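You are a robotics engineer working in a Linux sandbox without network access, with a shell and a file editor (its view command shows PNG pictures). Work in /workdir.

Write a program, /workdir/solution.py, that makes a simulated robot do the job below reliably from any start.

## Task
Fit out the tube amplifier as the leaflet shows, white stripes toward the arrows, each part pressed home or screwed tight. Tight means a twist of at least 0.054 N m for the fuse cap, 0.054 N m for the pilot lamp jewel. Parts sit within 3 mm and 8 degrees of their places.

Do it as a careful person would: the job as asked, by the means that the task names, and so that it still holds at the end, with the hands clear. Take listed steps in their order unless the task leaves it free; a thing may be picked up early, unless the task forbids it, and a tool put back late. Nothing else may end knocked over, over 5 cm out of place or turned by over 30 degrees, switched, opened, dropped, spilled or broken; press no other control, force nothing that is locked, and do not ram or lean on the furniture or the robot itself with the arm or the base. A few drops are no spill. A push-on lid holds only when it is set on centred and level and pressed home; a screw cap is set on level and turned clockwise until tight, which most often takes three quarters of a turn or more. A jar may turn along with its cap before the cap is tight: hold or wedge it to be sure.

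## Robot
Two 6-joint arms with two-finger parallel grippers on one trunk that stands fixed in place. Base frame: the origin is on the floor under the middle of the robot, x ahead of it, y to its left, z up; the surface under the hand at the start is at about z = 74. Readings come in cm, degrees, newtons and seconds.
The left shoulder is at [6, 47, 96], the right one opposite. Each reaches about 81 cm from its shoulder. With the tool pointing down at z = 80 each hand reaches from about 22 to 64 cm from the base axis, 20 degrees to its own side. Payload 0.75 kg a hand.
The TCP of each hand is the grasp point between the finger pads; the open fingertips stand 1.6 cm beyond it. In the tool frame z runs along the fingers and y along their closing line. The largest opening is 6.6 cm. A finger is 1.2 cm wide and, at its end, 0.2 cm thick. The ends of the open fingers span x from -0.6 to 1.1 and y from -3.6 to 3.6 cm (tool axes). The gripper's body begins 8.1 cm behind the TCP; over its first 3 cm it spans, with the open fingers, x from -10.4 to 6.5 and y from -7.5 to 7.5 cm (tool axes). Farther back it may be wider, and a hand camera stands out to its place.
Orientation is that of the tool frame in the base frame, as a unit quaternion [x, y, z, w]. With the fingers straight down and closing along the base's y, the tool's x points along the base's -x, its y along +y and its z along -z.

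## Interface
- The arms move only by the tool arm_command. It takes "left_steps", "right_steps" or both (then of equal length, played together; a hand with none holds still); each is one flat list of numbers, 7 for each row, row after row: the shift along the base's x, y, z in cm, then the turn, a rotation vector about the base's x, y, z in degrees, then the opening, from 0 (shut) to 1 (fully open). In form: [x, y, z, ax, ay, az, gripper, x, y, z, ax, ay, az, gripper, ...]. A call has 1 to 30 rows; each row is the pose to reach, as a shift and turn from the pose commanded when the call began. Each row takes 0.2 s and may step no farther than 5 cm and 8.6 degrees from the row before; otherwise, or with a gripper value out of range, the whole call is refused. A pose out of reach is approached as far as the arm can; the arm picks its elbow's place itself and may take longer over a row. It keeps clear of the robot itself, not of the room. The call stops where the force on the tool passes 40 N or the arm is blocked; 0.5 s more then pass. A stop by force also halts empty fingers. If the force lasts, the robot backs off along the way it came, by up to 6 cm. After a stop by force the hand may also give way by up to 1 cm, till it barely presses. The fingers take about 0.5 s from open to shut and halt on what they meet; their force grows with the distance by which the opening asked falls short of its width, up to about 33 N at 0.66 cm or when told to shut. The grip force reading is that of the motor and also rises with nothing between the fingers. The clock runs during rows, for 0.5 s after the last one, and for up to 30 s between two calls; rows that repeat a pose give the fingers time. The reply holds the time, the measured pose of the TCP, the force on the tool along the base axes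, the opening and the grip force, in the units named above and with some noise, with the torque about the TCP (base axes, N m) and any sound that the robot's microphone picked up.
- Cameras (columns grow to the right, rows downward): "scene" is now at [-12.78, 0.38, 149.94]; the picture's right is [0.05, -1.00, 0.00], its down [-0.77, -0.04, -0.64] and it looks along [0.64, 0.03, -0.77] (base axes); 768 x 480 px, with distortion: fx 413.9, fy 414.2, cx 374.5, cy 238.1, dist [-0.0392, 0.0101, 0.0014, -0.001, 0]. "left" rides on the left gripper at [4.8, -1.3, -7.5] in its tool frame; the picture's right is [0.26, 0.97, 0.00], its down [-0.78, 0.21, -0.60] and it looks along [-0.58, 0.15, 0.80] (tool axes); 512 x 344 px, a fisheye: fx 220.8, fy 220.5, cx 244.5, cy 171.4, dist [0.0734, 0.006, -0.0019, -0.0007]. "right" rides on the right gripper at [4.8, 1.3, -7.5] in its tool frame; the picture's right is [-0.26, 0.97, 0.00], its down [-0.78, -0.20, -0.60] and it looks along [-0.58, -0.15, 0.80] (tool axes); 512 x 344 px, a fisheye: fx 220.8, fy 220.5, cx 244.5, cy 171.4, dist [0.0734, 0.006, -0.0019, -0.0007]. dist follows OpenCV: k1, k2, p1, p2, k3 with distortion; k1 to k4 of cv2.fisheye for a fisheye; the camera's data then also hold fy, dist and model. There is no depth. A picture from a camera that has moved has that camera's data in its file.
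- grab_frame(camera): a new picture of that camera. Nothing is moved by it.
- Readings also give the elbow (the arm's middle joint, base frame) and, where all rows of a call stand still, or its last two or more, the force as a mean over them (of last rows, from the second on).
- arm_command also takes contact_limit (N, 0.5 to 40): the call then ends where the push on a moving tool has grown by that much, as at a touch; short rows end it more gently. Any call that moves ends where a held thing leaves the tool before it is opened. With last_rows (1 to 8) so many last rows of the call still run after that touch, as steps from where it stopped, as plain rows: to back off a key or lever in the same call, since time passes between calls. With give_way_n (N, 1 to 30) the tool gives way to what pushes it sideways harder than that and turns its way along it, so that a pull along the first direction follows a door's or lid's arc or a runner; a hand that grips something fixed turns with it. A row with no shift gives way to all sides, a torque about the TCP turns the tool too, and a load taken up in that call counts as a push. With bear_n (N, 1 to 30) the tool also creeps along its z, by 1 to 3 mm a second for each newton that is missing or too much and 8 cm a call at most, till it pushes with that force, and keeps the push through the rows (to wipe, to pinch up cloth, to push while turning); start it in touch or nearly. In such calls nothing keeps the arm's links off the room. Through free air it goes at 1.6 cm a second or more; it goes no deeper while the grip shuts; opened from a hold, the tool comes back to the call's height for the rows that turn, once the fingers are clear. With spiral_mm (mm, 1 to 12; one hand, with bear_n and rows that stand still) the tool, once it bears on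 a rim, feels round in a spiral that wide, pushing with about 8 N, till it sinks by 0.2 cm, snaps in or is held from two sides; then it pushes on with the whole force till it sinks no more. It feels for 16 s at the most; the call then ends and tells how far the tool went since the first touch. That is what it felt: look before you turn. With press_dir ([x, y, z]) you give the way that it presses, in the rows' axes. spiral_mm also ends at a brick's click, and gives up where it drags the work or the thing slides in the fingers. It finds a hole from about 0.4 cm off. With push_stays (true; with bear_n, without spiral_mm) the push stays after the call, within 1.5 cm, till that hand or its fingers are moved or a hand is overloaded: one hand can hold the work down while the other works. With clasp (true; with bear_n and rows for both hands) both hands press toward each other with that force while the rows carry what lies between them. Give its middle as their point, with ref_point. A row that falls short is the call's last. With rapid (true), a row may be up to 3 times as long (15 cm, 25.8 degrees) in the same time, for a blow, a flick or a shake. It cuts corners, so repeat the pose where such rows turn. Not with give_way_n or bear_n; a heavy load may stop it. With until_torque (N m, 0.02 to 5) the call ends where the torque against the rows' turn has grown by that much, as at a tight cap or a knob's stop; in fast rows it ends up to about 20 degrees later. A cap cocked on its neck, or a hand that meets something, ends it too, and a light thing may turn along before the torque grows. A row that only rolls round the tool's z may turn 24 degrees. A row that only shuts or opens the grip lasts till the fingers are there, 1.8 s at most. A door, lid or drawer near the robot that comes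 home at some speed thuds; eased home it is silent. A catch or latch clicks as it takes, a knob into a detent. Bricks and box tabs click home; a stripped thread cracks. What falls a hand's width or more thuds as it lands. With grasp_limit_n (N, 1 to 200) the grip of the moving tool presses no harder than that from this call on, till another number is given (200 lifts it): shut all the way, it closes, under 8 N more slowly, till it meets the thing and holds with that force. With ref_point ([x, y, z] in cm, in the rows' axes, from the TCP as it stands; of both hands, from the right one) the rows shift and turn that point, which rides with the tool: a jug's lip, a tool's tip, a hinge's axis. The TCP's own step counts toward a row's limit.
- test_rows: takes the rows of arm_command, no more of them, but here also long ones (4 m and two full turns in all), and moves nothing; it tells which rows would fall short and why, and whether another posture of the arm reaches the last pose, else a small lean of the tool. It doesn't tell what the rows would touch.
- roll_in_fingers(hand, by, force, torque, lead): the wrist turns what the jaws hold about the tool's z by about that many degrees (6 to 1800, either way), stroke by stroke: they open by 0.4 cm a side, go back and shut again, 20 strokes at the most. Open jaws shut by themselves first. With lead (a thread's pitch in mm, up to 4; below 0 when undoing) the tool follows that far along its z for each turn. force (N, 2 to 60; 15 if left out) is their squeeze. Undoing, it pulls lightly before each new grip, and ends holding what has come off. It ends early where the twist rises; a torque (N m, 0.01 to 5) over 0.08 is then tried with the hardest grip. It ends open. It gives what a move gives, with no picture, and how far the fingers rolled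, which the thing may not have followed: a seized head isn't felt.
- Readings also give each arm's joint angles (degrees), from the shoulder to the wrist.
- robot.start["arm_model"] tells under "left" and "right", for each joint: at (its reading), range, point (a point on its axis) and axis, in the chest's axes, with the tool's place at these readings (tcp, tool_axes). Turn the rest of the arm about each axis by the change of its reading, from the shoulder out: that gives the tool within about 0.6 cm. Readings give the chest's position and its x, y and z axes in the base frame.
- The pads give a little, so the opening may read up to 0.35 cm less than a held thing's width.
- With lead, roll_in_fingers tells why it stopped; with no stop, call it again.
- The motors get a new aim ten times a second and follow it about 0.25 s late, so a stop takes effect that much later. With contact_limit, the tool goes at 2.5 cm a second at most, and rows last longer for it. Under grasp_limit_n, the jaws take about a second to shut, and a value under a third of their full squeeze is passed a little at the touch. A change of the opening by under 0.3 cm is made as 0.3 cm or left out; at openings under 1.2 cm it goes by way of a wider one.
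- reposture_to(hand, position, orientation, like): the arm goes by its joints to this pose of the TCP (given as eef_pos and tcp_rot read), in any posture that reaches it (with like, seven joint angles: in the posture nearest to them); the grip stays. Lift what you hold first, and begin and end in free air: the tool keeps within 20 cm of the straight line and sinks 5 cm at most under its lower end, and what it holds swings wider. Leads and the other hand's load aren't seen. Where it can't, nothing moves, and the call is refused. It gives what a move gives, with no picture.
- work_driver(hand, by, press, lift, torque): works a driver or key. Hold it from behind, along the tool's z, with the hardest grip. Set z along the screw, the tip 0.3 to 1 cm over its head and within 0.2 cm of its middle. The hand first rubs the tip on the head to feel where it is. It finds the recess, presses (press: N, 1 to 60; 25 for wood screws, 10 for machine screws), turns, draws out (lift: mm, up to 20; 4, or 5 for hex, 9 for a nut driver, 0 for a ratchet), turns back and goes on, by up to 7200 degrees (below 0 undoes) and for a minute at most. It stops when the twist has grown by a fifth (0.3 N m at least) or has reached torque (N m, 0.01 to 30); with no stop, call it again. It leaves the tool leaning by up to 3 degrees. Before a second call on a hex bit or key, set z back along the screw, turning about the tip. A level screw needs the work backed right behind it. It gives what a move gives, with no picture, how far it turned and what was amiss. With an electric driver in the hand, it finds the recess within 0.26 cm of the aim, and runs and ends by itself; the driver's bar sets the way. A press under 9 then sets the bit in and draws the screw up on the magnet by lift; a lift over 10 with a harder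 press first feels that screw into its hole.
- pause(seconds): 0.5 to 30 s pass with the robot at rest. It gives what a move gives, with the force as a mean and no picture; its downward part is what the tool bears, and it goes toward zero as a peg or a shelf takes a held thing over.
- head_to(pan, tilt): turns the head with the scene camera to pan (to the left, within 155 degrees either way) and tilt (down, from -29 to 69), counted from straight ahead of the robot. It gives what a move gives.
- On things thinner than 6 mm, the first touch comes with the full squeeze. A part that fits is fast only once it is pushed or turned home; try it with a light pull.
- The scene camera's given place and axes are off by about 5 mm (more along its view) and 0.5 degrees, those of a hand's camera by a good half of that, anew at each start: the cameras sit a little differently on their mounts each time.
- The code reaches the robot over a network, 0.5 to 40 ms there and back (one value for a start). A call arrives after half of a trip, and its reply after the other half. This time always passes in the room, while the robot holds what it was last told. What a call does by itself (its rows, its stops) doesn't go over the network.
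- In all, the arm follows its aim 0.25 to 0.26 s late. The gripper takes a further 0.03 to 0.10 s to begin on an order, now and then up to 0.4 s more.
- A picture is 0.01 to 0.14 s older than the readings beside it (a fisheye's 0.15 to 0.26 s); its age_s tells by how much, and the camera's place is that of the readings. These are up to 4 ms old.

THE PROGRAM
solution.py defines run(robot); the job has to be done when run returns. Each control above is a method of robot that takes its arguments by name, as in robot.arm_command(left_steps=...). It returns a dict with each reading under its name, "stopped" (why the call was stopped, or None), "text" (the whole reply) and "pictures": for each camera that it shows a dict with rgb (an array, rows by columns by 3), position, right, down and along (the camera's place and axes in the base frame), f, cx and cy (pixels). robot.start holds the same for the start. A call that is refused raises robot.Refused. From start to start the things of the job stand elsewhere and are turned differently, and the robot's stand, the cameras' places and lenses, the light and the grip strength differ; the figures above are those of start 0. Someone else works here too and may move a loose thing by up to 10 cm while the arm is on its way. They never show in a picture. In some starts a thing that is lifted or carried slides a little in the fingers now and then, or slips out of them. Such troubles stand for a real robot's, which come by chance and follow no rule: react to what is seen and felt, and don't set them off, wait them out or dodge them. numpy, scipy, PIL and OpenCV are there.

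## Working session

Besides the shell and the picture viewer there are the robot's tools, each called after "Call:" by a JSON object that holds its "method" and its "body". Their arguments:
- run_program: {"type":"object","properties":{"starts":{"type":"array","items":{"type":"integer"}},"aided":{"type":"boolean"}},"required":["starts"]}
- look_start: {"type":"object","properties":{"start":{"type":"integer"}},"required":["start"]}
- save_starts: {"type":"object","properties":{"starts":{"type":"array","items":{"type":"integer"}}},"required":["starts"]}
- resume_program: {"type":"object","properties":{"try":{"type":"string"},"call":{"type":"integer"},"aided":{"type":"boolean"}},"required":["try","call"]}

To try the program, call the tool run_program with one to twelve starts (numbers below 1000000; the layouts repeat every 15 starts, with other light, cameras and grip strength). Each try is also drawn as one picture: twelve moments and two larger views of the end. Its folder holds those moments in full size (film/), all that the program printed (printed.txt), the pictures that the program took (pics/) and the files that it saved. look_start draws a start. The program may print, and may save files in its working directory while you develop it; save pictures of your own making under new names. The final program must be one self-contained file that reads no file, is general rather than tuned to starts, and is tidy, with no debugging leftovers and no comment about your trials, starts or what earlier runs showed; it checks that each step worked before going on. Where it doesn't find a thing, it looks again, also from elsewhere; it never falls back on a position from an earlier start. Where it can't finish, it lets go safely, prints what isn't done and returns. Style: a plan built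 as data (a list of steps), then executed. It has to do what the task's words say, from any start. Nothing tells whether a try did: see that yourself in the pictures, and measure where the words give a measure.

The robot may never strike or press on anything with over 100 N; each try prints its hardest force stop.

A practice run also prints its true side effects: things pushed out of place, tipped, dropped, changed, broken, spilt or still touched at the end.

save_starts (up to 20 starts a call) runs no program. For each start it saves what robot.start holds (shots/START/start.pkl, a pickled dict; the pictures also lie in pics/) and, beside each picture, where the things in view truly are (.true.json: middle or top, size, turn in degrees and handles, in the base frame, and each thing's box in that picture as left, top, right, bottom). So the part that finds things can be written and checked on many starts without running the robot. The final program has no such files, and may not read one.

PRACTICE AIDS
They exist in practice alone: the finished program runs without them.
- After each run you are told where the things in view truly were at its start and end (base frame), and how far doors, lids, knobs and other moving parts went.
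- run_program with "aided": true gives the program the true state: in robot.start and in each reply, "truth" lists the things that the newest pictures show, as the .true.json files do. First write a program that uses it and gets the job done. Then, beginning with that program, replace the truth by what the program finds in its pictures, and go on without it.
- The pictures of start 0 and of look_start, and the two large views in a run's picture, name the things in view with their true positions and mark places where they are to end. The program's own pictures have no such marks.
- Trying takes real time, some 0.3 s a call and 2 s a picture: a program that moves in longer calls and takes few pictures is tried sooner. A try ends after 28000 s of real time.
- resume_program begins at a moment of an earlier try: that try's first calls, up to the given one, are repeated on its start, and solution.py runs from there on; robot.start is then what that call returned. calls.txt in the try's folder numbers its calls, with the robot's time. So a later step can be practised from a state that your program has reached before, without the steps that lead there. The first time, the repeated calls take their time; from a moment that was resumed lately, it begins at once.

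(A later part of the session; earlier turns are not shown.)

```bash
cd /workdir; cat src/10_base.py src/20_chassis.py
```

```text
"""Fit out the tube amplifier as its leaflet shows.

Lengths are in cm, angles in radians unless a name says otherwise. Poses are 4 x 4 matrices.
"""
import itertools
import re
from dataclasses import dataclass, field

import cv2
import numpy as np
from scipy.optimize import least_squares
from scipy.spatial.transform import Rotation

rad = np.radians
norm = np.linalg.norm
UP = np.array([0.0, 0.0, 1.0])


class Trouble(Exception):
    """A step did not work out."""


# ---------------------------------------------------------------- geometry

def rot_z(angle):
    c, s = np.cos(angle), np.sin(angle)
    return np.array([[c, -s, 0.0], [s, c, 0.0], [0.0, 0.0, 1.0]])


def rot_y(angle):
    c, s = np.cos(angle), np.sin(angle)
    return np.array([[c, 0.0, s], [0.0, 1.0, 0.0], [-s, 0.0, c]])


def rot_vec(vector):
    return cv2.Rodrigues(np.array(vector, float))[0]


def vec_of(matrix):
    return Rotation.from_matrix(matrix).as_rotvec()


def pose(place=(0, 0, 0), turn=None):
    result = np.eye(4)
    result[:3, 3] = place
    if turn is not None:
        result[:3, :3] = turn
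    return result


def inverse(frame):
    return pose(-frame[:3, :3].T @ frame[:3, 3], frame[:3, :3].T)


def apply(frame, points):
    return np.asarray(points, float) @ frame[:3, :3].T + frame[:3, 3]


def nudged(frame, step):
    """The frame shifted by step[:3] and turned about its own origin by step[3:]."""
    return pose(frame[:3, 3] + step[:3], rot_vec(step[3:]) @ frame[:3, :3])


def difference(frame, origin):
    """The step that nudges origin into frame."""
    return np.r_[frame[:3, 3] - origin[:3, 3], vec_of(frame[:3, :3] @ origin[:3, :3].T)]


def raised(frame, height):
    return pose(frame[:3, 3] + height * UP, frame[:3, :3])


def wrap(angle):
    return (angle + np.pi) % (2 * np.pi) - np.pi


def yaw_of(frame):
    return np.arctan2(frame[1, 0], frame[0, 0])


def tool_pose(place, heading, lean=0.0):
    """Fingers down, their tips swung out by lean toward heading; they close across the heading."""
    return pose(place, rot_z(heading) @ rot_y(np.pi - lean))


# ---------------------------------------------------------------- pictures

class Picture:
    """A camera's picture, with the best known pose of that camera (x right, y down, z along)."""

    def __init__(self, data):
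        self.rgb = np.asarray(data["rgb"], np.float32)
        self.gray = self.rgb.mean(axis=2)
        self.focal = np.array([data["f"], data.get("fy", data["f"])])
        self.centre = np.array([data["cx"], data["cy"]])
        self.dist = np.array(data.get("dist", np.zeros(5)), float)
        self.fisheye = data.get("model") == "fisheye"
        axes = np.array([data["right"], data["down"], data["along"]], float).T
        self.pose = pose(data["position"], Rotation.from_matrix(axes).as_matrix())
        self.hands = []

    def project(self, points, camera=None):
        camera = self.pose if camera is None else camera
        local = (np.asarray(points, float) - camera[:3, 3]) @ camera[:3, :3]
        k = self.dist
        if self.fisheye:
            radius = np.maximum(np.hypot(local[..., 0], local[..., 1]), 1e-9)
            angle = np.arctan2(radius, local[..., 2])
            a2 = np.minimum(angle * angle, 2.5)
            bent = angle * (1 + a2 * (k[0] + a2 * (k[1] + a2 * (k[2] + a2 * k[3]))))
            return local[..., :2] * (bent / radius)[..., None] * self.focal + self.centre
        depth = np.maximum(local[..., 2], 1e-3)
        x, y = local[..., 0] / depth, local[..., 1] / depth
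        r2 = np.minimum(x * x + y * y, 4.0)
        radial = 1 + r2 * (k[0] + r2 * (k[1] + r2 * k[4]))
        bent = np.stack([x * radial + 2 * k[2] * x * y + k[3] * (r2 + 2 * x * x),
                         y * radial + 2 * k[3] * x * y + k[2] * (r2 + 2 * y * y)], -1)
        return bent * self.focal + self.centre

    def inside(self, pixels, margin=2):
        height, width = self.gray.shape
        u, v = pixels[..., 0], pixels[..., 1]
        within = (u > margin) & (u < width - 1 - margin) & (v > margin) & (v < height - 1 - margin)
        if self.fisheye:
            within &= np.hypot(u - width / 2, v - height / 2) < 0.485 * width
        return within

    def ray(self, pixel):
        """The direction in which a pixel looks."""
        if self.fisheye:
            bent = (np.asarray(pixel) - self.centre) / self.focal
            angles = np.linspace(0, 1.5, 300)
            angle = np.interp(norm(bent), angles * np.polyval([*self.dist[3::-1], 1], angles ** 2), angles)
            return self.pose[:3, :3] @ np.r_[np.sin(angle) * bent / norm(bent), np.cos(angle)]
        flat = cv2.undistortPoints((np.array([[pixel]], float) - self.centre) / self.focal, np.eye(3), self.dist)
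        return self.pose[:3, :3] @ np.r_[flat.ravel(), 1] / norm(np.r_[flat.ravel(), 1])

    def point_at(self, pixel, height):
        """The point at this height that a pixel shows."""
        ray = self.ray(pixel)
        return self.pose[:3, 3] + ray * (height - self.pose[2, 3]) / ray[2]

    def read(self, pixels, image=None):
        """The image's values at an array of pixel positions."""
        image = self.gray if image is None else image
        grid = pixels.reshape(-1, pixels.shape[-2], 2).astype(np.float32)
        values = cv2.remap(image, grid, None, cv2.INTER_CUBIC, borderMode=cv2.BORDER_REPLICATE)
        return np.maximum(values, 0).reshape(pixels.shape[:-1] + image.shape[2:])


def summit(scores):
    """Where a score map peaks, as (column, row) from its middle, and how high; None at its border."""
    row, col = np.unravel_index(np.argmax(scores), scores.shape)
    if not (0 < row < scores.shape[0] - 1 and 0 < col < scores.shape[1] - 1):
        return None, 0.0
    fine = [(a - c) / (2 * (a - 2 * b + c) - 1e-9)
            for a, b, c in (scores[row, col - 1:col + 2], scores[row - 1:row + 2, col])]
    return np.array([col, row]) + fine - (np.array(scores.shape[::-1]) - 1) / 2, scores[row, col]


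# ---------------------------------------------------------------- the chassis
# Its frame lies in the middle of the top plate: x to the right, y to the back, z up.

TABLE_Z = 74.0
PLATE_Z = TABLE_Z + 5.6
CHASSIS_HALF = (18.0, 11.5)
OCTALS = [(-14.5 + 5.8 * i, 1.0, 1.57) for i in range(6)] + [(12.2, -4.4, 1.57)]
NOVALS = [(x, -4.4, 1.0) for x in (-11.6, -5.8, 0.0)]
FUSE_HOLDER = (5.8, -4.4, 2.1)
SHAFTS = [(x, -8.8, 1.4) for x in (2.5, 8.5, 14.5)]
LAMP = (-15.0, -9.0, 1.1)
MARKS = ([("octal", place) for place in OCTALS] + [("noval", place) for place in NOVALS]
         + [("arrow", (x, y - 2.225, 0)) for x, y, _ in OCTALS]
         + [("arrow", (x, y - 2.03, 0)) for x, y, _ in NOVALS]
         + [("dot", (x + 1.9 * np.sin(a), y + 1.9 * np.cos(a), 0))
            for x, y, _ in SHAFTS for a in rad(27 * np.arange(-5, 6))])
MARK_SCALE = 20


def mark_pattern(kind):
    """How a mark looks from above, at MARK_SCALE pixels a cm."""
    half = round(MARK_SCALE * {"octal": 1.15, "noval": 0.85, "arrow": 0.5, "dot": 0.35}[kind])
    size = 2 * half + 1
    line = (np.arange(4 * size) - (4 * size - 1) / 2) / (4 * MARK_SCALE)
    x, y = np.meshgrid(line, line)

    def holes(circle, radius, degrees):
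        return np.any([np.hypot(x - circle * np.cos(a), y - circle * np.sin(a)) < radius
                       for a in rad(degrees)], axis=0)

    if kind == "octal":
        shade = np.where(np.hypot(x, y) < 1.55, 1.0, 0.4)
        shade[holes(0.87, 0.17, 22.5 + 45 * np.arange(8)) | (np.hypot(x, y) < 0.43)] = 0
        shade[(abs(x) < 0.13) & (y < 0) & (y > -0.55)] = 0
    elif kind == "noval":
        shade = np.where(np.hypot(x, y) < 1.15, 1.0, 0.5)
        shade[holes(0.6, 0.09, 36 * np.arange(1, 10) - 90)] = 0
    elif kind == "arrow":
        shade = (y > -0.3) & (abs(x) < 0.7 * (0.3 - y))
    else:
        shade = np.hypot(x, y) < 0.11
    return cv2.resize(shade.astype(np.float32), (size, size), interpolation=cv2.INTER_AREA)


PATTERNS = {kind: mark_pattern(kind) for kind in ("octal", "noval", "arrow", "dot")}


def match_mark(picture, camera, kind, place, window):
    """How well a mark fits round its place, for a camera posed in the chassis frame; None if unseen."""
    pixels = picture.project(np.array(place) + np.array([[0, 0, 0], [0.1, 0, 0], [0, 0.1, 0]]), camera)
    sharpness = np.linalg.svd(10 * (pixels[1:] - pixels[0]))[1]
    if not picture.inside(pixels[0], 4) or sharpness[1] < (6.0 if kind in ("dot", "noval") else 2.0):
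        return None
    pattern = cv2.GaussianBlur(PATTERNS[kind], (0, 0), 0.8 * MARK_SCALE / np.sqrt(sharpness.prod()),
                               borderType=cv2.BORDER_REPLICATE)
    half = len(pattern) // 2 + round(window * MARK_SCALE)
    line = np.arange(-half, half + 1) / MARK_SCALE
    x, y = np.meshgrid(line, line)
    patch = picture.read(picture.project(np.stack([x, y, 0 * x], -1) + place, camera))
    return cv2.matchTemplate(patch, pattern, cv2.TM_CCOEFF_NORMED)


def slide_onto_marks(picture, camera, window):
    """The camera pose shifted level so that the large marks fit best."""
    votes = np.zeros((2 * round(window * MARK_SCALE) + 1,) * 2, np.float32)
    for kind, place in MARKS:
        scores = match_mark(picture, camera, kind, place, window) if kind in ("octal", "arrow") else None
        if scores is not None:
            slack = np.ones((1 + 2 * round(1.6 * window),) * 2)
            votes += cv2.dilate(np.clip(scores - 0.6, 0, 1), slack) * (2 if kind == "octal" else 1)
    shift, _ = summit(cv2.GaussianBlur(votes, (0, 0), 3))
    return camera if shift is None else nudged(camera, np.r_[-shift / MARK_SCALE, 0, 0, 0, 0])


@dataclass
class Fix:
    """A camera's pose in the chassis frame, as the marks in one picture give it."""
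    camera: np.ndarray
    information: np.ndarray
    marks: int


def fix_on_chassis(picture, guess, spread, turn_spread, search=0.0, others=()):
    """Locate a camera by the marks on the chassis, from a guess that is good to about the spreads."""
    camera = slide_onto_marks(picture, guess, search) if search else guess
    guess = camera
    hidden = hidden_by(picture, apply(picture.pose @ inverse(guess), [place for _, place in MARKS]), others)
    prior = np.r_[[1 / spread] * 3, [1 / turn_spread] * 3]
    for window in (0.9, 0.5, 0.3, 0.25) if turn_spread > rad(1) else (0.4, 0.25):
        places, pixels, large = [], [], 0
        for kind, place in itertools.compress(MARKS, ~hidden):
            if kind in ("noval", "dot") and window > 0.4:
                continue
            scores = match_mark(picture, camera, kind, place, window)
            shift, score = (None, 0) if scores is None else summit(scores)
            if score > (0.8 if kind == "dot" else 0.77):
                places.append(place)
                pixels.append(picture.project(place + np.r_[shift / MARK_SCALE, 0], camera))
                large += kind != "dot"
        if len(places) < 4 or large < 2:
            return None

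        def misfit(step):
            seen = picture.project(places, nudged(guess, step)) - pixels
            return np.r_[seen.ravel() / 0.25, step * prior]

        fit = least_squares(misfit, difference(camera, guess), loss="soft_l1", x_scale=1 / prior)
        camera = nudged(guess, fit.x)
    good = norm(fit.fun[:-6].reshape(-1, 2), axis=1) < 3
    if good.sum() < max(4, 0.6 * len(good)):
        return None
    return Fix(camera, fit.jac.T @ fit.jac, int(good.sum()))


def plan_view(picture, height, corner, size, step):
    """The picture as it lies on a level plane; rows run along x, columns along y."""
    x, y = np.meshgrid(*[corner[i] + step * np.arange(round(size[i] / step)) for i in (0, 1)], indexing="ij")
    return picture.read(picture.project(np.stack([x, y, height + 0 * x], -1)), picture.rgb)


def find_chassis(picture):
    """The chassis pose, from the pattern of its white sockets in the scene picture; None if unseen."""
    corner, step = np.array([20.0, -45.0]), 0.25
    light = np.log(plan_view(picture, PLATE_Z + 1.3, corner, (70, 90), step).min(axis=2) + 15)
    blobs = np.clip(cv2.GaussianBlur(light, (0, 0), 0.8 / step) - cv2.GaussianBlur(light, (0, 0), 2 / step), -1, 0.3)
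    frame, score = best_placing([(blobs, place) for place in OCTALS + NOVALS], corner, step, rad(np.arange(0, 360, 2)))
    if score < 0.12:
        return None
    frame = raised(frame, PLATE_Z)
    fix = fix_on_chassis(picture, inverse(frame) @ picture.pose, 0.7, rad(1.1))
    if fix is None:
        return None
    found = picture.pose @ inverse(fix.camera)
    return pose([*picture.point_at(picture.project(found[:3, 3]), PLATE_Z)[:2], PLATE_Z], rot_z(yaw_of(found)))


def best_placing(members, corner, step, yaws):
    """The level pose at which a pattern of places, each with its own score map, has the best mean score."""
    best = (None, -np.inf)
    for yaw in yaws:
        total = 0
        for scores, place in members:
            rows, columns = rot_z(yaw)[:2, :2] @ place[:2] / step
            total = total + cv2.warpAffine(scores, np.array([[1, 0, -columns], [0, 1, -rows]]), scores.shape[::-1])
        peak = np.unravel_index(np.argmax(total), total.shape)
        if total[peak] / len(members) > best[1]:
            best = pose([*(corner + step * np.array(peak)), 0], rot_z(yaw)), total[peak] / len(members)
    return best
```

```bash
cd /workdir; cat src/25_parts.py
```

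```text
# ---------------------------------------------------------------- the parts
# A part's frame lies at its foot, z along its axis; its stripe faces -y.

@dataclass(eq=False)
class Kind:
    """A kind of part. Outlines and rings are lists of (radius, height over the foot)."""
    name: str
    hull: list  # its outline
    rings: list  # the circles that show as edges
    solids: list  # the outlines of what is opaque; None if all of it is
    probe: tuple  # log-colour weights, and points on and beside it: (across, away, up) as a camera sees it
    stand: float  # the height of its foot before it is fitted
    grips: tuple  # the heights at which it may be gripped
    rim: float  # the height of its foot over the top plate where it first meets its seat,
    home: float  # and where it is home
    clarity: float  # how well its edges fit in a good picture
    stripe: tuple = None  # radius, lower and upper end, and the log-colour weights that bring it out
    fastening: str = "snap"
    let_go: float = 0.0  # how far over home the fingers leave it
    lean: float = rad(20)  # the lean of the hand that suits it best
    tint: tuple = None  # the colour weights in which its edges show, if not in plain colour

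    @property
    def height(self):
        return self.hull[-1][1]

    @property
    def radius(self):
        return max(radius for radius, _ in self.hull)

    def radius_at(self, height):
        radii, heights = np.array(self.hull).T
        return np.interp(height, heights + 1e-6 * np.arange(len(heights)), radii)


def circle(radius, height, count=8):
    angles = 2 * np.pi * np.arange(count) / count
    return [(radius * np.cos(angle), radius * np.sin(angle), height) for angle in angles]


def blob(weights, radius, clear, height):
    return weights, circle(radius, height, 4) + [(0, 0, height)], circle(clear, height)


def column(weights, radius, clear, heights):
    on = [(x, 0, z) for x in (-radius, radius) for z in heights]
    return weights, on, [(x, 0, heights[0]) for x in (-clear, clear)] + [(x, -clear, heights[0] - 1) for x in (-1, 1)]


def disc(radius, height):
    return [(radius, height - 0.03), (radius, height)]


DARK, BLUE, PALE, RED = (-1, 0, 0), (-1, 0, 0.6), (0, 0, 1), (1, -1, 0)
POWER = Kind(
    "power tube", [(1.62, 1.4), (1.62, 3.32), (1.55, 3.32), (1.55, 9.7), (0.94, 10.52), (0, 10.9)],
    [(1.62, 1.4), (1.62, 3.32), (1.26, 4.82), (1.26, 8.94), (1.55, 9.7), (0.94, 10.52)],
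    [[(1.62, 1.4), (1.62, 3.32)], [(0.65, 4.82), (0.65, 8.94)], disc(1.26, 4.82), disc(1.26, 8.94),
     [(1.55, 9.7), (0.94, 10.52), (0, 10.9)]],
    column(DARK, 0.8, 2.5, (2, 3, 9.5)), stand=74.8, grips=(6.5, 8.3), rim=1.57, home=0.2, clarity=0.6,
    stripe=(1.63, 1.7, 3.0, (0.3, 0.3, 0)))
RECTIFIER = Kind(
    "rectifier", [(1.62, 1.4), (1.62, 3.35), (1.42, 3.35), (2.22, 7.85), (2.1, 8.5), (1.45, 10.2), (1.45, 11.55),
                  (1.05, 12.2), (0, 12.4)],
    [(1.62, 1.4), (1.62, 3.35), (1.2, 5.78), (1.2, 9.8), (1.45, 11.55), (1.05, 12.2)],
    [[(1.62, 1.4), (1.62, 3.35)], [(1.05, 5.78), (1.05, 9.8)], disc(1.2, 9.8), [(1.45, 11.55), (1.05, 12.2), (0, 12.4)]],
    column((0, -1, 0), 0.8, 2.6, (2, 3, 8)), stand=74.8, grips=(10.7,), rim=1.57, home=0.2, clarity=0.65,
    stripe=(1.63, 1.7, 3.0, (0, 0.4, 0.4)))
CAPACITOR = Kind(
    "capacitor", [(1.61, 1.4), (1.61, 3.27), (1.71, 3.27), (1.71, 8.67), (1.31, 8.87), (0, 8.87)],
    [(1.61, 1.4), (1.71, 3.27), (1.31, 8.87)], None,
    column(BLUE, 0.9, 2.6, (2, 5, 8.5)), stand=74.8, grips=(5.8, 7.4), rim=1.57, home=0.2, clarity=0.7,
    stripe=(1.72, 1.7, 7.0, (0.7, 0, 0)))
PREAMP = Kind(
    "preamp tube", [(1.03, 0.7), (1.03, 4.91), (0.8, 5.45), (0, 5.6)],
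    [(1.03, 0.7), (0.84, 2.12), (0.84, 4.09), (1.03, 4.91), (0.8, 5.45)],
    [[(0.45, 2.12), (0.45, 4.09)], disc(0.84, 2.12), disc(0.84, 4.09), [(1.03, 4.91), (0.8, 5.45), (0, 5.6)]],
    column(DARK, 0.3, 1.8, (2, 3, 4)), stand=75.5, grips=(3.6,), rim=1.0, home=0.3, clarity=0.52,
    stripe=(1.05, 0.9, 2.0, (-1.5, 0, 1.5)))
FUSE = Kind(
    "fuse", [(0.29, 0), (0.29, 3.25)], [(0.29, 0), (0.29, 0.72), (0.29, 2.5), (0.29, 3.25)], None,
    blob(DARK, 0.1, 1.3, 2.0), stand=74.4, grips=(2.85,), rim=2.1, home=0.0, clarity=0.65, fastening="loose",
    let_go=0.6)
FUSE_CAP = Kind(
    "fuse cap", [(1.0, 0), (1.0, 2.3), (0.87, 2.52)], [(1.0, 0), (0.87, 2.52)], None,
    (DARK, circle(0.6, 0.7, 4) + circle(0.6, 2.2, 4), circle(2.3, 1.3)), stand=TABLE_Z, grips=(1.4,), rim=2.1, home=1.0, clarity=0.75,
    fastening="screw", lean=0.0)
SHIELD = Kind(
    "shield", [(1.34, 0), (1.34, 5.8), (1.19, 6.36)], [(1.34, 0), (1.19, 6.36), (0.59, 6.36)], None,
    (PALE, circle(0.9, 6.35), [(0, 0, 6.35)] * 2 + circle(2.1, 6.35)),
    stand=TABLE_Z, grips=(4.6,), rim=5.9, home=0.0, clarity=0.82)
JEWEL = Kind(
    "jewel", [(1.1, 0), (1.1, 0.9), (0.83, 1.1), (0.68, 1.55), (0.29, 1.84), (0, 1.88)], [(0.83, 1.1)], None,
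    blob(RED, 0.35, 1.8, 1.45), stand=TABLE_Z, grips=(0.7,), rim=1.1, home=0.3, clarity=0.5, fastening="screw",
    lean=0.0, tint=(1.5, -1.5, 0))
KNOB = Kind(
    "knob", [(1.56, 0), (1.56, 0.27), (1.18, 0.48), (1.1, 2.04)], [(1.56, 0), (1.56, 0.27), (1.18, 0.48), (1.1, 2.04)],
    None, (PALE, circle(0.6, 2.0), circle(1.8, 2.0)[:5] + circle(3.0, 2.0)[5:]),
    stand=TABLE_Z, grips=(1.45,), rim=1.4, home=0.2, clarity=0.85)
LOOSE_PARTS = {SHIELD: 3, KNOB: 3, FUSE_CAP: 1, JEWEL: 1}
RACK_Z = TABLE_Z + 2.2
RACKS = [((9.0, 8.5), [(POWER, (-6.4, 5.8)), (POWER, (0, 5.8)), (POWER, (6.4, 5.8)), (POWER, (-6.4, -0.2)),
                       (PREAMP, (0, -0.2)), (PREAMP, (6.4, -0.2)), (PREAMP, (6.4, -5.8))]),
         ((9.0, 5.4), [(CAPACITOR, (-6.5, 2.6)), (RECTIFIER, (0.3, 2.6)), (CAPACITOR, (6.5, 2.6)),
                       (FUSE, (-3.1, -3.1))])]


def probe_map(picture, probe, stand, corner, size, step):
    """How well a probe stands out at each place of a level grid; rows run along x, columns along y."""
    weights, on, beside = probe
    shade = cv2.GaussianBlur(np.log(picture.rgb + 12) @ np.array(weights, np.float32), (0, 0), 0.6)
    x, y = np.meshgrid(*[corner[i] + step * np.arange(round(size[i] / step)) for i in (0, 1)], indexing="ij")
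    places = np.stack([x, y, stand + 0 * x], -1)
    away = (places - picture.pose[:3, 3]) * [1, 1, 0]
    away /= norm(away, axis=-1, keepdims=True) + 1e-9
    across = np.cross(away, UP)
    pixels = [picture.project(places + a * across + b * away + c * UP) for a, b, c in on + beside]
    values = np.array([picture.read(where, shade + 20) for where in pixels])
    scores = values[:len(on)].mean(axis=0) - np.sort(values[len(on):], axis=0)[-2]
    return np.where(picture.inside(pixels[0], 4), scores, -1).astype(np.float32)


def peaks(scores, corner, step, least, apart=2.2):
    """The places where a score map peaks over least, best first."""
    scores, found = scores.copy(), []
    while scores.max() > least and len(found) < 30:
        row, col = np.unravel_index(np.argmax(scores), scores.shape)
        found.append((corner + step * np.array([row, col]), scores[row, col]))
        cv2.circle(scores, (int(col), int(row)), round(apart / step), -9, -1)
    return found


def within(outline, points, margin=0.0):
    """Which points lie inside the body of revolution with this outline."""
    radii, heights = np.array(outline).T
    radius = np.interp(points[..., 2], heights + 1e-6 * np.arange(len(heights)), radii, left=-9, right=-9)
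    return np.hypot(points[..., 0], points[..., 1]) < radius + margin


def edges_of(kind, eye, length=0.55):
    """Short pieces of a part's edges as seen from eye (in the part's frame): an array of 4 points each."""
    bearing, away = np.arctan2(eye[1], eye[0]), np.hypot(eye[0], eye[1])
    inner = (np.arange(4) + 0.5) / 4

    def arc(radius, height, start, end):
        count = max(1, round((end - start) * max(radius, 0.53) / length))
        angle = bearing + start + (end - start) * (np.arange(count)[:, None] + inner) / count
        return list(np.stack([radius * np.cos(angle), radius * np.sin(angle), height + 0 * angle], -1))

    pieces, before = [piece for ring in kind.rings for piece in arc(*ring, 0, 2 * np.pi)], None
    for (r0, z0), (r1, z1) in zip(kind.hull, kind.hull[1:]):
        cosine = (r0 + (r1 - r0) / (z1 - z0 + 1e-6) * (eye[2] - z0)) / away
        graze = np.arccos(np.clip(cosine, -1, 1))
        if before is not None and graze > before + 0.3 and (r0, z0) not in kind.rings:
            pieces += arc(r0, z0, before, graze) + arc(r0, z0, -graze, -before)
        if abs(cosine) < 0.95 and z1 - z0 > 0.2:
            count = max(1, round((z1 - z0) / (1.5 * length)))
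            share = (np.arange(count)[:, None] + inner) / count
            radius, height = r0 + share * (r1 - r0), z0 + share * (z1 - z0)
            for angle in (bearing - graze, bearing + graze):
                pieces += list(np.stack([radius * np.cos(angle), radius * np.sin(angle), height], -1))
        before = graze
    pieces = np.array(pieces)
    ends = pieces[:, [0, 3]]
    sight = (eye - ends) / norm(eye - ends, axis=-1, keepdims=True)
    rays = ends[:, :, None] + sight[:, :, None] * (0.1 * np.arange(1, 13) ** 1.7)[:, None]
    hidden = np.any([within(solid, rays, -0.03) for solid in kind.solids or [kind.hull]], axis=(0, 2, 3))
    return pieces[~hidden & (pieces[:, 0, 2] >= kind.rings[0][1])]


FINGER_SECTIONS = [(1.6, -0.15, 0.85, 0.0, 0.2), (0.0, -0.8, 1.2, 0.1, 1.0), (-2.0, -1.6, 1.7, 0.3, 1.7),
                   (-4.0, -2.4, 2.1, 0.55, 2.4), (-5.7, -3.0, 2.5, 0.75, 2.8)]


def finger_points(opening):
    """The corners of each of the two fingers in the tool frame; a section lists z and the spans in x and y."""
    one = np.array([(x, opening / 2 + y, z) for z, x0, x1, y0, y1 in FINGER_SECTIONS
                    for x in (x0, x1) for y in (y0, y1)])
    return one, one * [1, -1, 1]


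def behind_fingers(picture, points, tool, opening):
    """Which points may be hidden by the fingers of a hand."""
    pixels, hidden = picture.project(points), np.zeros(points.shape[:-1], bool)
    for finger in finger_points(opening):
        corners = apply(tool, finger)
        mask = np.zeros(picture.gray.shape, np.uint8)
        shape = cv2.convexHull(np.clip(picture.project(corners), -2000, 2000).round().astype(np.int32))
        cv2.fillConvexPoly(mask, shape, 1)
        cv2.polylines(mask, [shape], True, 1, 3)
        columns, rows = np.clip(np.round(pixels), 0, np.array(mask.shape[::-1]) - 1).astype(int).T
        nearest = norm(corners - picture.pose[:3, 3], axis=1).min()
        hidden |= (mask[rows, columns].T > 0) & (norm(points - picture.pose[:3, 3], axis=-1) > nearest)
    return hidden


EDGE_STEP = 0.5


def edge_evidence(picture, pieces, reach, tint=None):
    """For pieces of edge: the normals in the picture, and how likely an edge is at each offset along them."""
    pixels = picture.project(pieces)
    along = pixels[:, -1] - pixels[:, 0]
    normals = along[:, ::-1] * [1, -1] / (norm(along, axis=1, keepdims=True) + 1e-9)
    offsets = EDGE_STEP * np.arange(-round(reach / EDGE_STEP) - 3, round(reach / EDGE_STEP) + 4)
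    colours = picture.read(pixels[:, :, None] + normals[:, None, None] * offsets[:, None], picture.rgb).mean(axis=1)
    if tint:
        colours = colours @ np.array(tint)[:, None]
    slope = norm(colours[:, 4:] - colours[:, :-4], axis=2)
    before, here, after = slope[:, :-2], slope[:, 1:-1], slope[:, 2:]
    peak = (here > before) & (here >= after)
    place = offsets[3:-3] + EDGE_STEP * np.where(peak, (before - after) / (2 * (before - 2 * here + after) - 1e-6), 0)
    strength = np.where(peak, here ** 2 / (here ** 2 + 14.0 ** 2), 0)
    return normals, place, strength


def fit_part(kind, guess, pictures, freedom, others=(), floor=0.0):
    """Fit a part's edges to pictures. freedom lists the steps (6 numbers each) by which the guess may be off.

    Returns the pose, how well the edges fit (0 to 1), and the covariance of the steps' sizes.
    """
    freedom, amounts = np.array(freedom, float), np.zeros(len(freedom))
    random = np.random.default_rng(0)
    for stage in range(3):
        frame, shifts, places, strengths = nudged(guess, amounts @ freedom), [], [], []
        for picture in pictures:
            local = edges_of(kind, apply(inverse(frame), picture.pose[:3, 3]))
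            pieces = apply(frame, local)
            seen = (picture.inside(picture.project(pieces), 3) & (pieces[..., 2] > floor)
                    & ~hidden_by(picture, pieces, others))
            local, pieces = local[seen.all(axis=1)], pieces[seen.all(axis=1)]
            if len(pieces) >= 4:
                middles = local.mean(axis=1)
                moves = np.array([picture.project(apply(nudged(frame, 0.01 * step), middles))
                                  - picture.project(apply(frame, middles)) for step in freedom]) / 0.01
                reach = 2.5 * norm(moves, axis=(0, 2)).max() + 2 if stage == 0 else 3
                normals, place, strength = edge_evidence(picture, pieces, min(reach, 40), kind.tint)
                shifts.append(np.sum(moves * normals, axis=2).T)
                places.append(place), strengths.append(strength)
        if not shifts:
            return guess, 0.0, np.eye(len(freedom))
        width = max(place.shape[1] for place in places)
        place, strength = (np.vstack([np.pad(a, ((0, 0), (0, width - a.shape[1]))) for a in arrays])
                           for arrays in (places, strengths))
        shift, change = np.vstack(shifts), np.zeros(len(freedom))
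        if stage == 0:
            change = best_of_many(shift, place, strength, random)
        for blur in (1.0, 0.8, 0.6, 0.6):
            misses = place - (shift @ change)[:, None]
            shares = strength * np.exp(-0.5 * (misses / blur) ** 2)
            weights = shares.sum(axis=1) / (shares.sum(axis=1) + 0.15) / 0.6 ** 2
            pull = np.sum(shares * misses, axis=1) / (shares.sum(axis=1) + 1e-9)
            information = (shift.T * weights) @ shift + np.eye(len(freedom))
            change += np.linalg.solve(information, shift.T @ (weights * pull) - amounts - change)
        amounts += change
    return nudged(guess, amounts @ freedom), shares.max(axis=1).mean(), np.linalg.inv(information)


def best_of_many(shift, place, strength, random):
    """The sizes of the steps at which most edge pieces meet an edge, by ever finer random search."""
    offsets = np.arange(-45, 45.1, EDGE_STEP)
    trials, scatter = np.zeros((1, shift.shape[1])), np.eye(shift.shape[1]) * 1.2
    order = np.argsort(-strength, axis=1)[:, :16]
    place, strength = np.take_along_axis(place, order, 1), np.take_along_axis(strength, order, 1)
    coarse = max(1.0, 0.2 * np.median(norm(shift, axis=1)))
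    for blur in np.geomspace(coarse, 0.7, 4):
        likely = np.max(strength[..., None] * np.exp(-0.5 * ((place[..., None] - offsets) / blur) ** 2), axis=1)
        trials = np.vstack([trials, trials[random.integers(len(trials), size=2500)]
                            + random.normal(size=(2500, len(scatter))) @ scatter.T])
        index = np.clip(np.round((trials @ shift.T - offsets[0]) / EDGE_STEP), 0, len(offsets) - 1).astype(int)
        scores = likely[np.arange(len(shift)), index].sum(axis=1) - 0.4 * np.sum(trials ** 2, axis=1)
        trials = trials[np.argsort(-scores)[:40]]
        scatter = np.linalg.cholesky(np.linalg.inv(shift.T @ shift / len(shift) / (0.5 * blur) ** 2
                                                   + 6 * np.eye(len(scatter))))
    return trials[0]


def level_freedom(spread):
    return spread * np.eye(6)[:2]


STRIPE_WIDTH = 0.45


def find_stripe(kind, frame, picture, others=()):
    """By how much a part's frame has to turn for its stripe to face -y, how sure that is, and how distinct."""
    radius, low, high, weights = kind.stripe
    eye = apply(inverse(frame), picture.pose[:3, 3])
    aside = rad(np.arange(-84, 85))
    angles, heights = np.meshgrid(np.arctan2(eye[1], eye[0]) + aside, np.linspace(low, high, 10))
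    points = apply(frame, np.stack([radius * np.cos(angles), radius * np.sin(angles), heights], -1))
    pixels = picture.project(points)
    seen = picture.inside(pixels) & ~hidden_by(picture, points, others)
    seen &= aside ** 2 < np.arccos(min(1, radius / np.hypot(eye[0], eye[1]))) ** 2
    shade = np.log(picture.read(pixels, picture.rgb) + 12) @ weights
    count = seen.sum(axis=0)
    profile = np.where(count >= 4, np.sum(shade * seen, axis=0) / np.maximum(count, 1), np.nan)
    half = round(np.degrees(STRIPE_WIDTH / 2 / radius))
    smooth = np.pad(np.convolve(profile, np.ones(half | 1) / (half | 1), "same"), 2 * half, constant_values=np.nan)
    smooth[2 * half:2 * half + half // 2] = smooth[-2 * half - half // 2:] = np.nan

    def shifted(share):
        return smooth[round((2 + share) * half):][:len(aside)]

    rise, fall = shifted(-0.45) - shifted(-1.55), shifted(0.45) - shifted(1.55)
    scores = np.nan_to_num((rise + fall + 2 * np.minimum(rise, fall)) / 4, nan=-9)
    best = np.argmax(scores)
    near = np.arange(max(0, best - half), min(len(aside), best + half + 1))
    shares = np.clip(scores[near] - 0.6 * scores[best], 0, None)
    if scores[best] <= 0 or scores[near].min() < -8 and scores[max(0, best - 3):best + 4].min() < -8:
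        return 0.0, np.inf, 0.0
    middle = np.average(aside[near], weights=shares)
    spread = norm(eye - [0, 0, low]) / picture.focal[0] * 0.4 / radius / np.cos(middle)
    return wrap(angles[0, 0] - aside[0] + middle + np.pi / 2), spread, scores[best]


def hidden_by(picture, points, others):
    """Which points may be hidden by fingers or by other parts."""
    hidden = np.zeros(points.shape[:-1], bool)
    for tool, opening in picture.hands:
        hidden |= behind_fingers(picture, points, tool, opening)
    for other in others:
        local, eye = apply(inverse(other.frame), points), apply(inverse(other.frame), picture.pose[:3, 3])
        way = eye - local
        share = -np.sum(local[..., :2] * way[..., :2], axis=-1) / np.sum(way[..., :2] ** 2, axis=-1)
        for slack in np.array([-0.7, 0, 0.7]) * other.kind.radius / np.hypot(eye[0], eye[1]):
            hidden |= within(other.kind.hull, local + np.clip(share + slack, 0, 1)[..., None] * way, 0.1)
    return hidden
```

```bash
cd /workdir; cat src/30_arm.py src/40_room.py
```

```text
# ---------------------------------------------------------------- the arms

SHOULDERS = {"left": np.array([6.0, 47.0, 96.0]), "right": np.array([6.0, -47.0, 96.0])}
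UPPER_ARM, FOREARM, HAND = np.array([6.0, 0.0, 30.0]), 30.0, 20.0
FULL_OPENING = 6.6
JOINT_LOW = rad([-170, -100, 22, -170, -100, -170])
JOINT_HIGH = rad([170, 68, 170, 170, 120, 170])
JITTER_ONWARD = rad([0.04, 0.08, 0.15, 0.14, 0.14, 0.2])
JITTER_BACK = rad([0.06, 0.25, 0.27, 0.18, 0.18, 0.25])
STIFFNESS = np.array([180.0, 265.0, 330.0, 50.0, 95.0, 20.0])
ERROR_SPREAD = np.r_[rad([1.5, 1, 1, 3, 3, 4]), [0.15] * 3, rad([0.3, 0.3]), [0.45] * 3, rad([0.3] * 3)]
VIEW_NOISE = np.r_[[0.04] * 3, rad([0.08, 0.12, 0.08])]


def forward(joints):
    """The tool's pose from the shoulder, for waist, shoulder, elbow, roll, pitch and tool roll."""
    upper = rot_z(joints[0]) @ rot_y(joints[1])
    fore = upper @ rot_y(joints[2])
    turn = fore @ rot_z(joints[3]) @ rot_y(joints[4]) @ rot_z(joints[5])
    return pose(upper @ UPPER_ARM + FOREARM * fore[:, 2] + HAND * turn[:, 2], turn)


def backward(tool):
    """The joints for a tool pose from the shoulder, elbow up and wrist bent down; None out of reach."""
    wrist = tool[:3, 3] - HAND * tool[:3, 2]
    span, upper = norm(wrist), norm(UPPER_ARM)
    if not 8 < span < upper + FOREARM:
        return None
    crook = np.arctan2(UPPER_ARM[0], UPPER_ARM[2])
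    bend = np.arccos((span ** 2 - upper ** 2 - FOREARM ** 2) / (2 * upper * FOREARM))
    waist = np.arctan2(wrist[1], wrist[0])
    shoulder = (np.arccos(wrist[2] / span) - crook
                - np.arctan2(FOREARM * np.sin(bend), upper + FOREARM * np.cos(bend)))
    rest = (rot_z(waist) @ rot_y(shoulder + bend + crook)).T @ tool[:3, :3]
    return np.array([waist, shoulder, bend + crook, np.arctan2(rest[1, 2], rest[0, 2]),
                     np.arccos(np.clip(rest[2, 2], -1, 1)), np.arctan2(rest[2, 1], -rest[2, 0])])


def lead(joints, way):
    """How far the aims have to lead joints that move this way (+1, -1, or 0 to rest): sag and friction."""
    upper = rot_y(joints[1])
    fore = upper @ rot_y(joints[2])
    on_elbow = 0.65 * fore[0, 2] + 0.25 * (fore @ rot_z(joints[3]) @ rot_y(joints[4]))[0, 2]
    on_shoulder = on_elbow + (upper @ UPPER_ARM)[0] / FOREARM
    sag = np.array([0, 0.03 + 1.07 * on_shoulder, 0.73 * on_elbow - 0.13, 0, 0.07, 0])
    friction = np.array([0.13, 0.38 + 0.59 * on_shoulder, 0.25 + 0.25 * on_elbow, 0.13, 0.19, 0.15])
    return rad(way * friction - sag)


class Arm:
    """One arm. Its poses are true ones: the readings corrected by what the calibration found.

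    errors holds the joints' offsets, the shoulder's shift and tilt, and the camera's shift and turn.
    aim holds the joints that are commanded, way the direction in which each was driven last.
    """

    def __init__(self, robot, side):
        self.robot, self.side = robot, side
        self.sign = 1 if side == "left" else -1
        self.errors = np.zeros(len(ERROR_SPREAD))
        self.sounds = []
        self.take(robot.start)
        self.aim, self.way, self.grip = self.joints.copy(), np.zeros(6), FULL_OPENING
        self.mount = inverse(self.read_pose) @ Picture(robot.start["pictures"][side]).pose

    def take(self, reply):
        """Keep this arm's readings from a reply."""
        self.reply = reply
        self.read_pose = pose(reply[self.side + "_eef_pos"],
                              Rotation.from_quat(reply[self.side + "_tcp_rot"]).as_matrix())
        self.joints = backward(pose(-SHOULDERS[self.side]) @ self.read_pose)
        if self.joints is None:
            self.joints = rad(np.delete(reply[self.side + "_joint angles"], 2))
            self.joints[[0, 3, 5]] *= -self.sign
        self.opening = reply[self.side + "_opening"]
        self.force = np.array(reply[self.side + "_wrist_force"])
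        self.sounds += re.findall(r"heard: (.*)", reply["text"])

    def shoulder(self, errors):
        return pose(SHOULDERS[self.side] + errors[6:9], rot_vec([*errors[9:11], 0]))

    def tool_at(self, joints, errors=None):
        errors = self.errors if errors is None else errors
        return self.shoulder(errors) @ forward(joints + errors[:6])

    def camera_in_tool(self, errors=None):
        return nudged(self.mount, (self.errors if errors is None else errors)[11:])

    @property
    def tool(self):
        return self.tool_at(self.joints)

    def joints_for(self, tool):
        """The joint readings at which the tool has this pose; None where it can't."""
        joints = backward(inverse(self.shoulder(self.errors)) @ tool)
        if joints is None:
            return None
        joints -= self.errors[:6]
        return joints if np.all((joints > JOINT_LOW) & (joints < JOINT_HIGH)) else None

    def effect(self, point):
        """How a point that rides with the tool shifts and turns with each joint."""
        here = self.tool @ pose(point)
        return np.array([difference(self.tool_at(self.joints + 1e-4 * axis) @ pose(point), here) / 1e-4
                         for axis in np.eye(6)]).T

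    def look(self):
        """A new picture of the hand's camera, posed by the arm's model."""
        picture = Picture(self.robot.grab_frame(camera=self.side)["pictures"][self.side])
        picture.joints, picture.tool, picture.opening = self.joints, self.tool, self.opening
        picture.pose = picture.tool @ self.camera_in_tool()
        picture.hands = [(picture.tool, picture.opening)]
        return picture

    def swing_to(self, joints):
        """Go by the joints through free air. This also pins down which pose is commanded."""
        self.aim, self.way = joints + lead(joints, 0), np.zeros(6)
        tool, like = forward(self.aim), np.degrees(self.aim)
        like[[0, 3, 5]] *= -self.sign
        self.take(self.robot.reposture_to(
            hand=self.side, position=(tool[:3, 3] + SHOULDERS[self.side]).tolist(),
            orientation=Rotation.from_matrix(tool[:3, :3]).as_quat().tolist(), like=np.insert(like, 2, 0).tolist()))

    def send(self, aims, rest=0, grip=None, pace=4.5, **options):
        """Drive through a list of joint aims, then rest for so many rows; False if that is cut short."""
        if grip is not None:
            self.grip = grip
        rows = []
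        for start, aim in zip([self.aim, *aims], aims):
            for count in itertools.count(1):
                between = np.linspace(start, aim, count + 1)
                steps = np.array([difference(forward(b), forward(a)) for a, b in zip(between, between[1:])])
                if norm(steps[:, :3], axis=1).max() < pace and norm(steps[:, 3:], axis=1).max() < rad(8):
                    break
            rows += list(between[1:])
        rows += rows[-1:] * rest
        for first in range(0, len(rows), 30):
            origin, numbers = forward(self.aim), []
            for self.aim in rows[first:first + 30]:
                step = difference(forward(self.aim), origin)
                numbers += [*step[:3], *np.degrees(step[3:]), np.clip(self.grip / FULL_OPENING, 0, 1)]
            self.take(self.robot.arm_command(**{self.side + "_steps": [float(v) for v in numbers]}, **options))
            if self.reply["stopped"]:
                self.aim, self.way = self.joints.copy(), np.zeros(6)
                return False
        return True

    def set_grip(self, opening, **options):
        return self.send([self.aim], 3, opening, **options)

    def relax(self):
        """Command the pose that the arm is in, so that it neither pushes nor creeps."""
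        self.way = np.zeros(6)
        return self.send([self.joints + lead(self.joints, 0)], 1, pace=1.5)

    def line_to(self, *tools, pace=3.0, rest=1, grip=None):
        """Move the tool in straight lines through these poses, by about pace cm a row."""
        path, last = [], self.tool
        for tool in tools:
            step = difference(tool, last)
            count = int(max(norm(step[:3]) / pace, norm(step[3:]) / rad(min(6.5, 6 * pace)))) + 1
            path += [self.joints_for(nudged(last, step * (i + 1) / count)) for i in range(count)]
            last = tool
        if path[-1] is None:
            raise Trouble(f"the {self.side} arm can't reach there")
        return self.follow([joints for joints in path if joints is not None], rest, grip, gently=pace < 1.5)

    def follow(self, path, rest=1, grip=None, gently=False):
        """Drive the joints along a path; gently, the slack of their friction is taken up first."""
        aims = []
        for before, joints in zip([self.joints, *path], path):
            self.way = np.clip((joints - before) / rad(0.03), -1, 1)
            if gently and not aims:
                aims += [before + lead(before, 0.8 * self.way)] * 2
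            aims.append(joints + lead(joints, self.way))
        return self.send(aims, rest, grip)

    def step_toward(self, tool, point, across, height):
        """One step that puts a point of the tool in place while as few joints as can be have to break loose."""
        weights = 1 / np.r_[across, across, height, rad([1.2] * 3)]
        wanted = difference(tool @ pose(point), self.tool @ pose(point)) * weights
        effect = self.effect(point) * weights[:, None]
        best = (np.inf, None)
        for chosen in itertools.product((False, True), repeat=6):
            chosen, change = np.array(chosen), np.zeros(6)
            if chosen.any():
                part = effect[:, chosen]
                change[chosen] = np.linalg.solve(part.T @ part + np.eye(chosen.sum()) / rad(3) ** 2, part.T @ wanted)
                jitter = norm(effect, axis=0) * np.where(change * self.way > 0, JITTER_ONWARD, JITTER_BACK)
                cost = np.sum((effect @ change - wanted) ** 2) + 0.7 * np.sum(jitter[chosen] ** 2)
                best = min(best, (cost, change), key=lambda entry: entry[0])
        change = best[1]
        onward, way = change * self.way >= 0, np.where(change == 0, self.way, np.sign(change))
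        onward &= (change == 0) | (abs(self.way) == 1)
        self.way = way
        return self.send([np.where(onward, self.aim, self.joints + lead(self.joints, way)) + change], 2)

    def settle(self, tool, point, across=0.07, height=0.35, tries=6):
        """Creep up on a tool pose till a point that rides with the tool is within the tolerances."""
        for attempt in range(tries):
            off = apply(self.tool, point) - apply(tool, point)
            if (norm(off[:2]) < across * (1 + 0.15 * attempt) and abs(off[2]) < height
                    and norm(difference(self.tool, tool)[3:]) < rad(1.8)):
                break
            self.step_toward(tool, point, across, height)

    def height_over(self, tool, point):
        return apply(self.tool, point)[2] - apply(tool, point)[2]

    def lower(self, tool, point, free, step=0.35):
        """Lower a point along the plumb line to its place, or till it is stopped; tells how high it is left.

        It is steered closely only while it is more than free over its place; below, what it meets may guide it.
        """
        stalls = 0
        height = self.height_over(tool, point)
        while height > 0.1 and stalls < 2:
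            drop = min(step, height)
            aside = apply(self.tool, point) - apply(raised(tool, height), point)
            aside *= min(1.0, 0.2 / (norm(aside) + 1e-9)) if height < free else 0.0
            if not self.step_toward(pose(aside) @ raised(tool, height - drop), point, 0.06, 0.1):
                stalls = 2
            before, height = height, self.height_over(tool, point)
            stalls = stalls + 1 if before - height < 0.3 * drop else 0
        return height

    def heard(self, *words):
        return any(word in sound for sound in self.sounds for word in words)

    def press(self, point, force, step=5.0):
        """Push a point of the tool straight down, ever harder up to force (N) or till something snaps in."""
        upright = self.tool
        weights = 1 / np.r_[[0.05] * 3, rad([0.5] * 3)]
        effect = self.effect(point)
        follow = np.linalg.solve((effect.T * weights ** 2) @ effect + np.eye(6) / rad(4) ** 2, effect.T * weights ** 2)
        strain = -0.01 * effect[2] / STIFFNESS
        trim = lead(self.joints, np.sign(np.round(-follow[:, 2], 3)))
        for newtons in np.arange(step, force + 0.1, step):
            if self.heard("snap", "click"):
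                break
            sunk = raised(upright, self.height_over(upright, point))
            change = follow @ difference(sunk @ pose(point), self.tool @ pose(point))
            trim += 0.6 * change * [1, 0, 0, 1, 1, 0]
            if not self.send([self.joints + change + trim + newtons * strain], 2, pace=0.6):
                break
        self.relax()


def calibrate(views, chassis):
    """Fit the arms' errors and the chassis pose to views of the chassis: (arm, joints, fix) each."""
    arms = list(dict.fromkeys(view[0] for view in views))
    size = len(ERROR_SPREAD)
    weights = [np.linalg.cholesky(np.linalg.inv(np.linalg.inv(fix.information) + np.diag(VIEW_NOISE ** 2))).T
               for _, _, fix in views]

    def unpack(values):
        errors = {arm: values[3 + i * size:3 + (i + 1) * size] * ERROR_SPREAD for i, arm in enumerate(arms)}
        return errors, nudged(chassis, [values[0], values[1], 0, 0, 0, rad(1.5) * values[2]])

    def misfit(values):
        errors, frame = unpack(values)
        mounts = {arm: arm.camera_in_tool(errors[arm]) for arm in arms}
        return np.concatenate([values] + [
            weight @ difference(inverse(frame) @ arm.tool_at(joints, errors[arm]) @ mounts[arm], fix.camera)
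            for weight, (arm, joints, fix) in zip(weights, views)])

    start = np.concatenate([np.zeros(3)] + [arm.errors / ERROR_SPREAD for arm in arms])
    errors, frame = unpack(least_squares(misfit, start, loss="soft_l1", f_scale=2.5, ftol=1e-4).x)
    for arm in arms:
        arm.errors = errors[arm]
    return frame


# ---------------------------------------------------------------- what the hands must keep clear of

def box_points(low, high, step):
    """Points on the faces of a box."""
    grid = np.stack(np.meshgrid(*[np.linspace(a, b, int((b - a) / step) + 2) for a, b in zip(low, high)]), -1)
    grid = grid.reshape(-1, 3)
    return grid[np.any(np.isclose(grid, low) | np.isclose(grid, high), axis=1)]


def finger_surface():
    """Points on the finger on the +y side, with the fingers shut."""
    table, points = np.array(FINGER_SECTIONS)[::-1], []
    for z in (1.6, 1.1, 0.5, -0.2, -1, -1.9, -2.8, -3.8, -4.8, -5.7, -6.6):
        x0, x1, y0, y1 = (np.interp(z, table[:, 0], column) for column in table[:, 1:].T)
        points += [(x, y, z) for x in np.linspace(x0, x1, int((x1 - x0) / 0.9) + 2) for y in (y0, y1)]
    return np.array(points)


FINGER = finger_surface()
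HAND_BODY = np.vstack([box_points((-2.3, -7.7, -10), (2.3, 7.7, -7.4), 1.5),
                       box_points((2.3, -2.8, -10.5), (6.6, 2.8, -6.8), 1.5),
                       box_points((-12, -2.6, -14), (-5.5, 2.6, -9.0), 1.8),
                       box_points((-4, -4.5, -23), (4, 4.5, -10), 2.7)])


LEEWAY = np.r_[[0.25] * 2 * len(FINGER), [0.6] * len(HAND_BODY)]


def hand_points(opening):
    finger = FINGER + [0, opening / 2, 0]
    return np.vstack([finger, finger * [1, -1, 1], HAND_BODY])


def hull_points(kind):
    return np.vstack([circle(kind.radius_at(z) if z else kind.hull[0][0], z) for z in np.linspace(0, kind.height, 7)])


def outside(across, above):
    return np.where((across > 0) & (above > 0), np.hypot(across, above), np.maximum(across, above))


FLOOR_SLACK = 0.6


class Room:
    """The obstacles: upright posts (x, y, radius, top) and blocks (frame, half sizes, top).

    bounds holds the corners of the ground that the job's things take up; other things may stand beyond.
    """

    def __init__(self, posts, blocks, bounds):
        self.posts, self.blocks, self.bounds = np.array(posts, float).reshape(-1, 4), blocks, bounds

    def gaps(self, points):
        """How far each point is from the nearest obstacle."""
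        gaps = points[:, 2] - TABLE_Z + FLOOR_SLACK
        low, high = points.min(axis=0) - 5, points.max(axis=0) + 5
        posts = self.posts[np.all((self.posts[:, :2] > low[:2]) & (self.posts[:, :2] < high[:2]), axis=1)
                           & (self.posts[:, 3] > low[2])]
        if len(posts):
            across = np.hypot(points[:, :1] - posts[:, 0], points[:, 1:2] - posts[:, 1]) - posts[:, 2]
            gaps = np.minimum(gaps, outside(across, points[:, 2:] - posts[:, 3]).min(axis=1))
        for frame, half, top in self.blocks:
            if top > low[2]:
                local = abs((points[:, :2] - frame[:2, 3]) @ frame[:2, :2]) - half
                gaps = np.minimum(gaps, outside(outside(*local.T), points[:, 2] - top))
        return gaps

    def trespass(self, points):
        """How deep points reach into where a leaflet may lean (behind) or other work may lie (beside)."""
        (_, right), (back, left), height = *self.bounds, points[:, 2] - TABLE_Z
        behind = points[:, 0] - back - 2.5 - 0.25 * height
        beside = np.minimum(np.maximum(right - points[:, 1], points[:, 1] - left) - 4, 13 - height)
        return max(0.0, behind.max(), beside.max())
```

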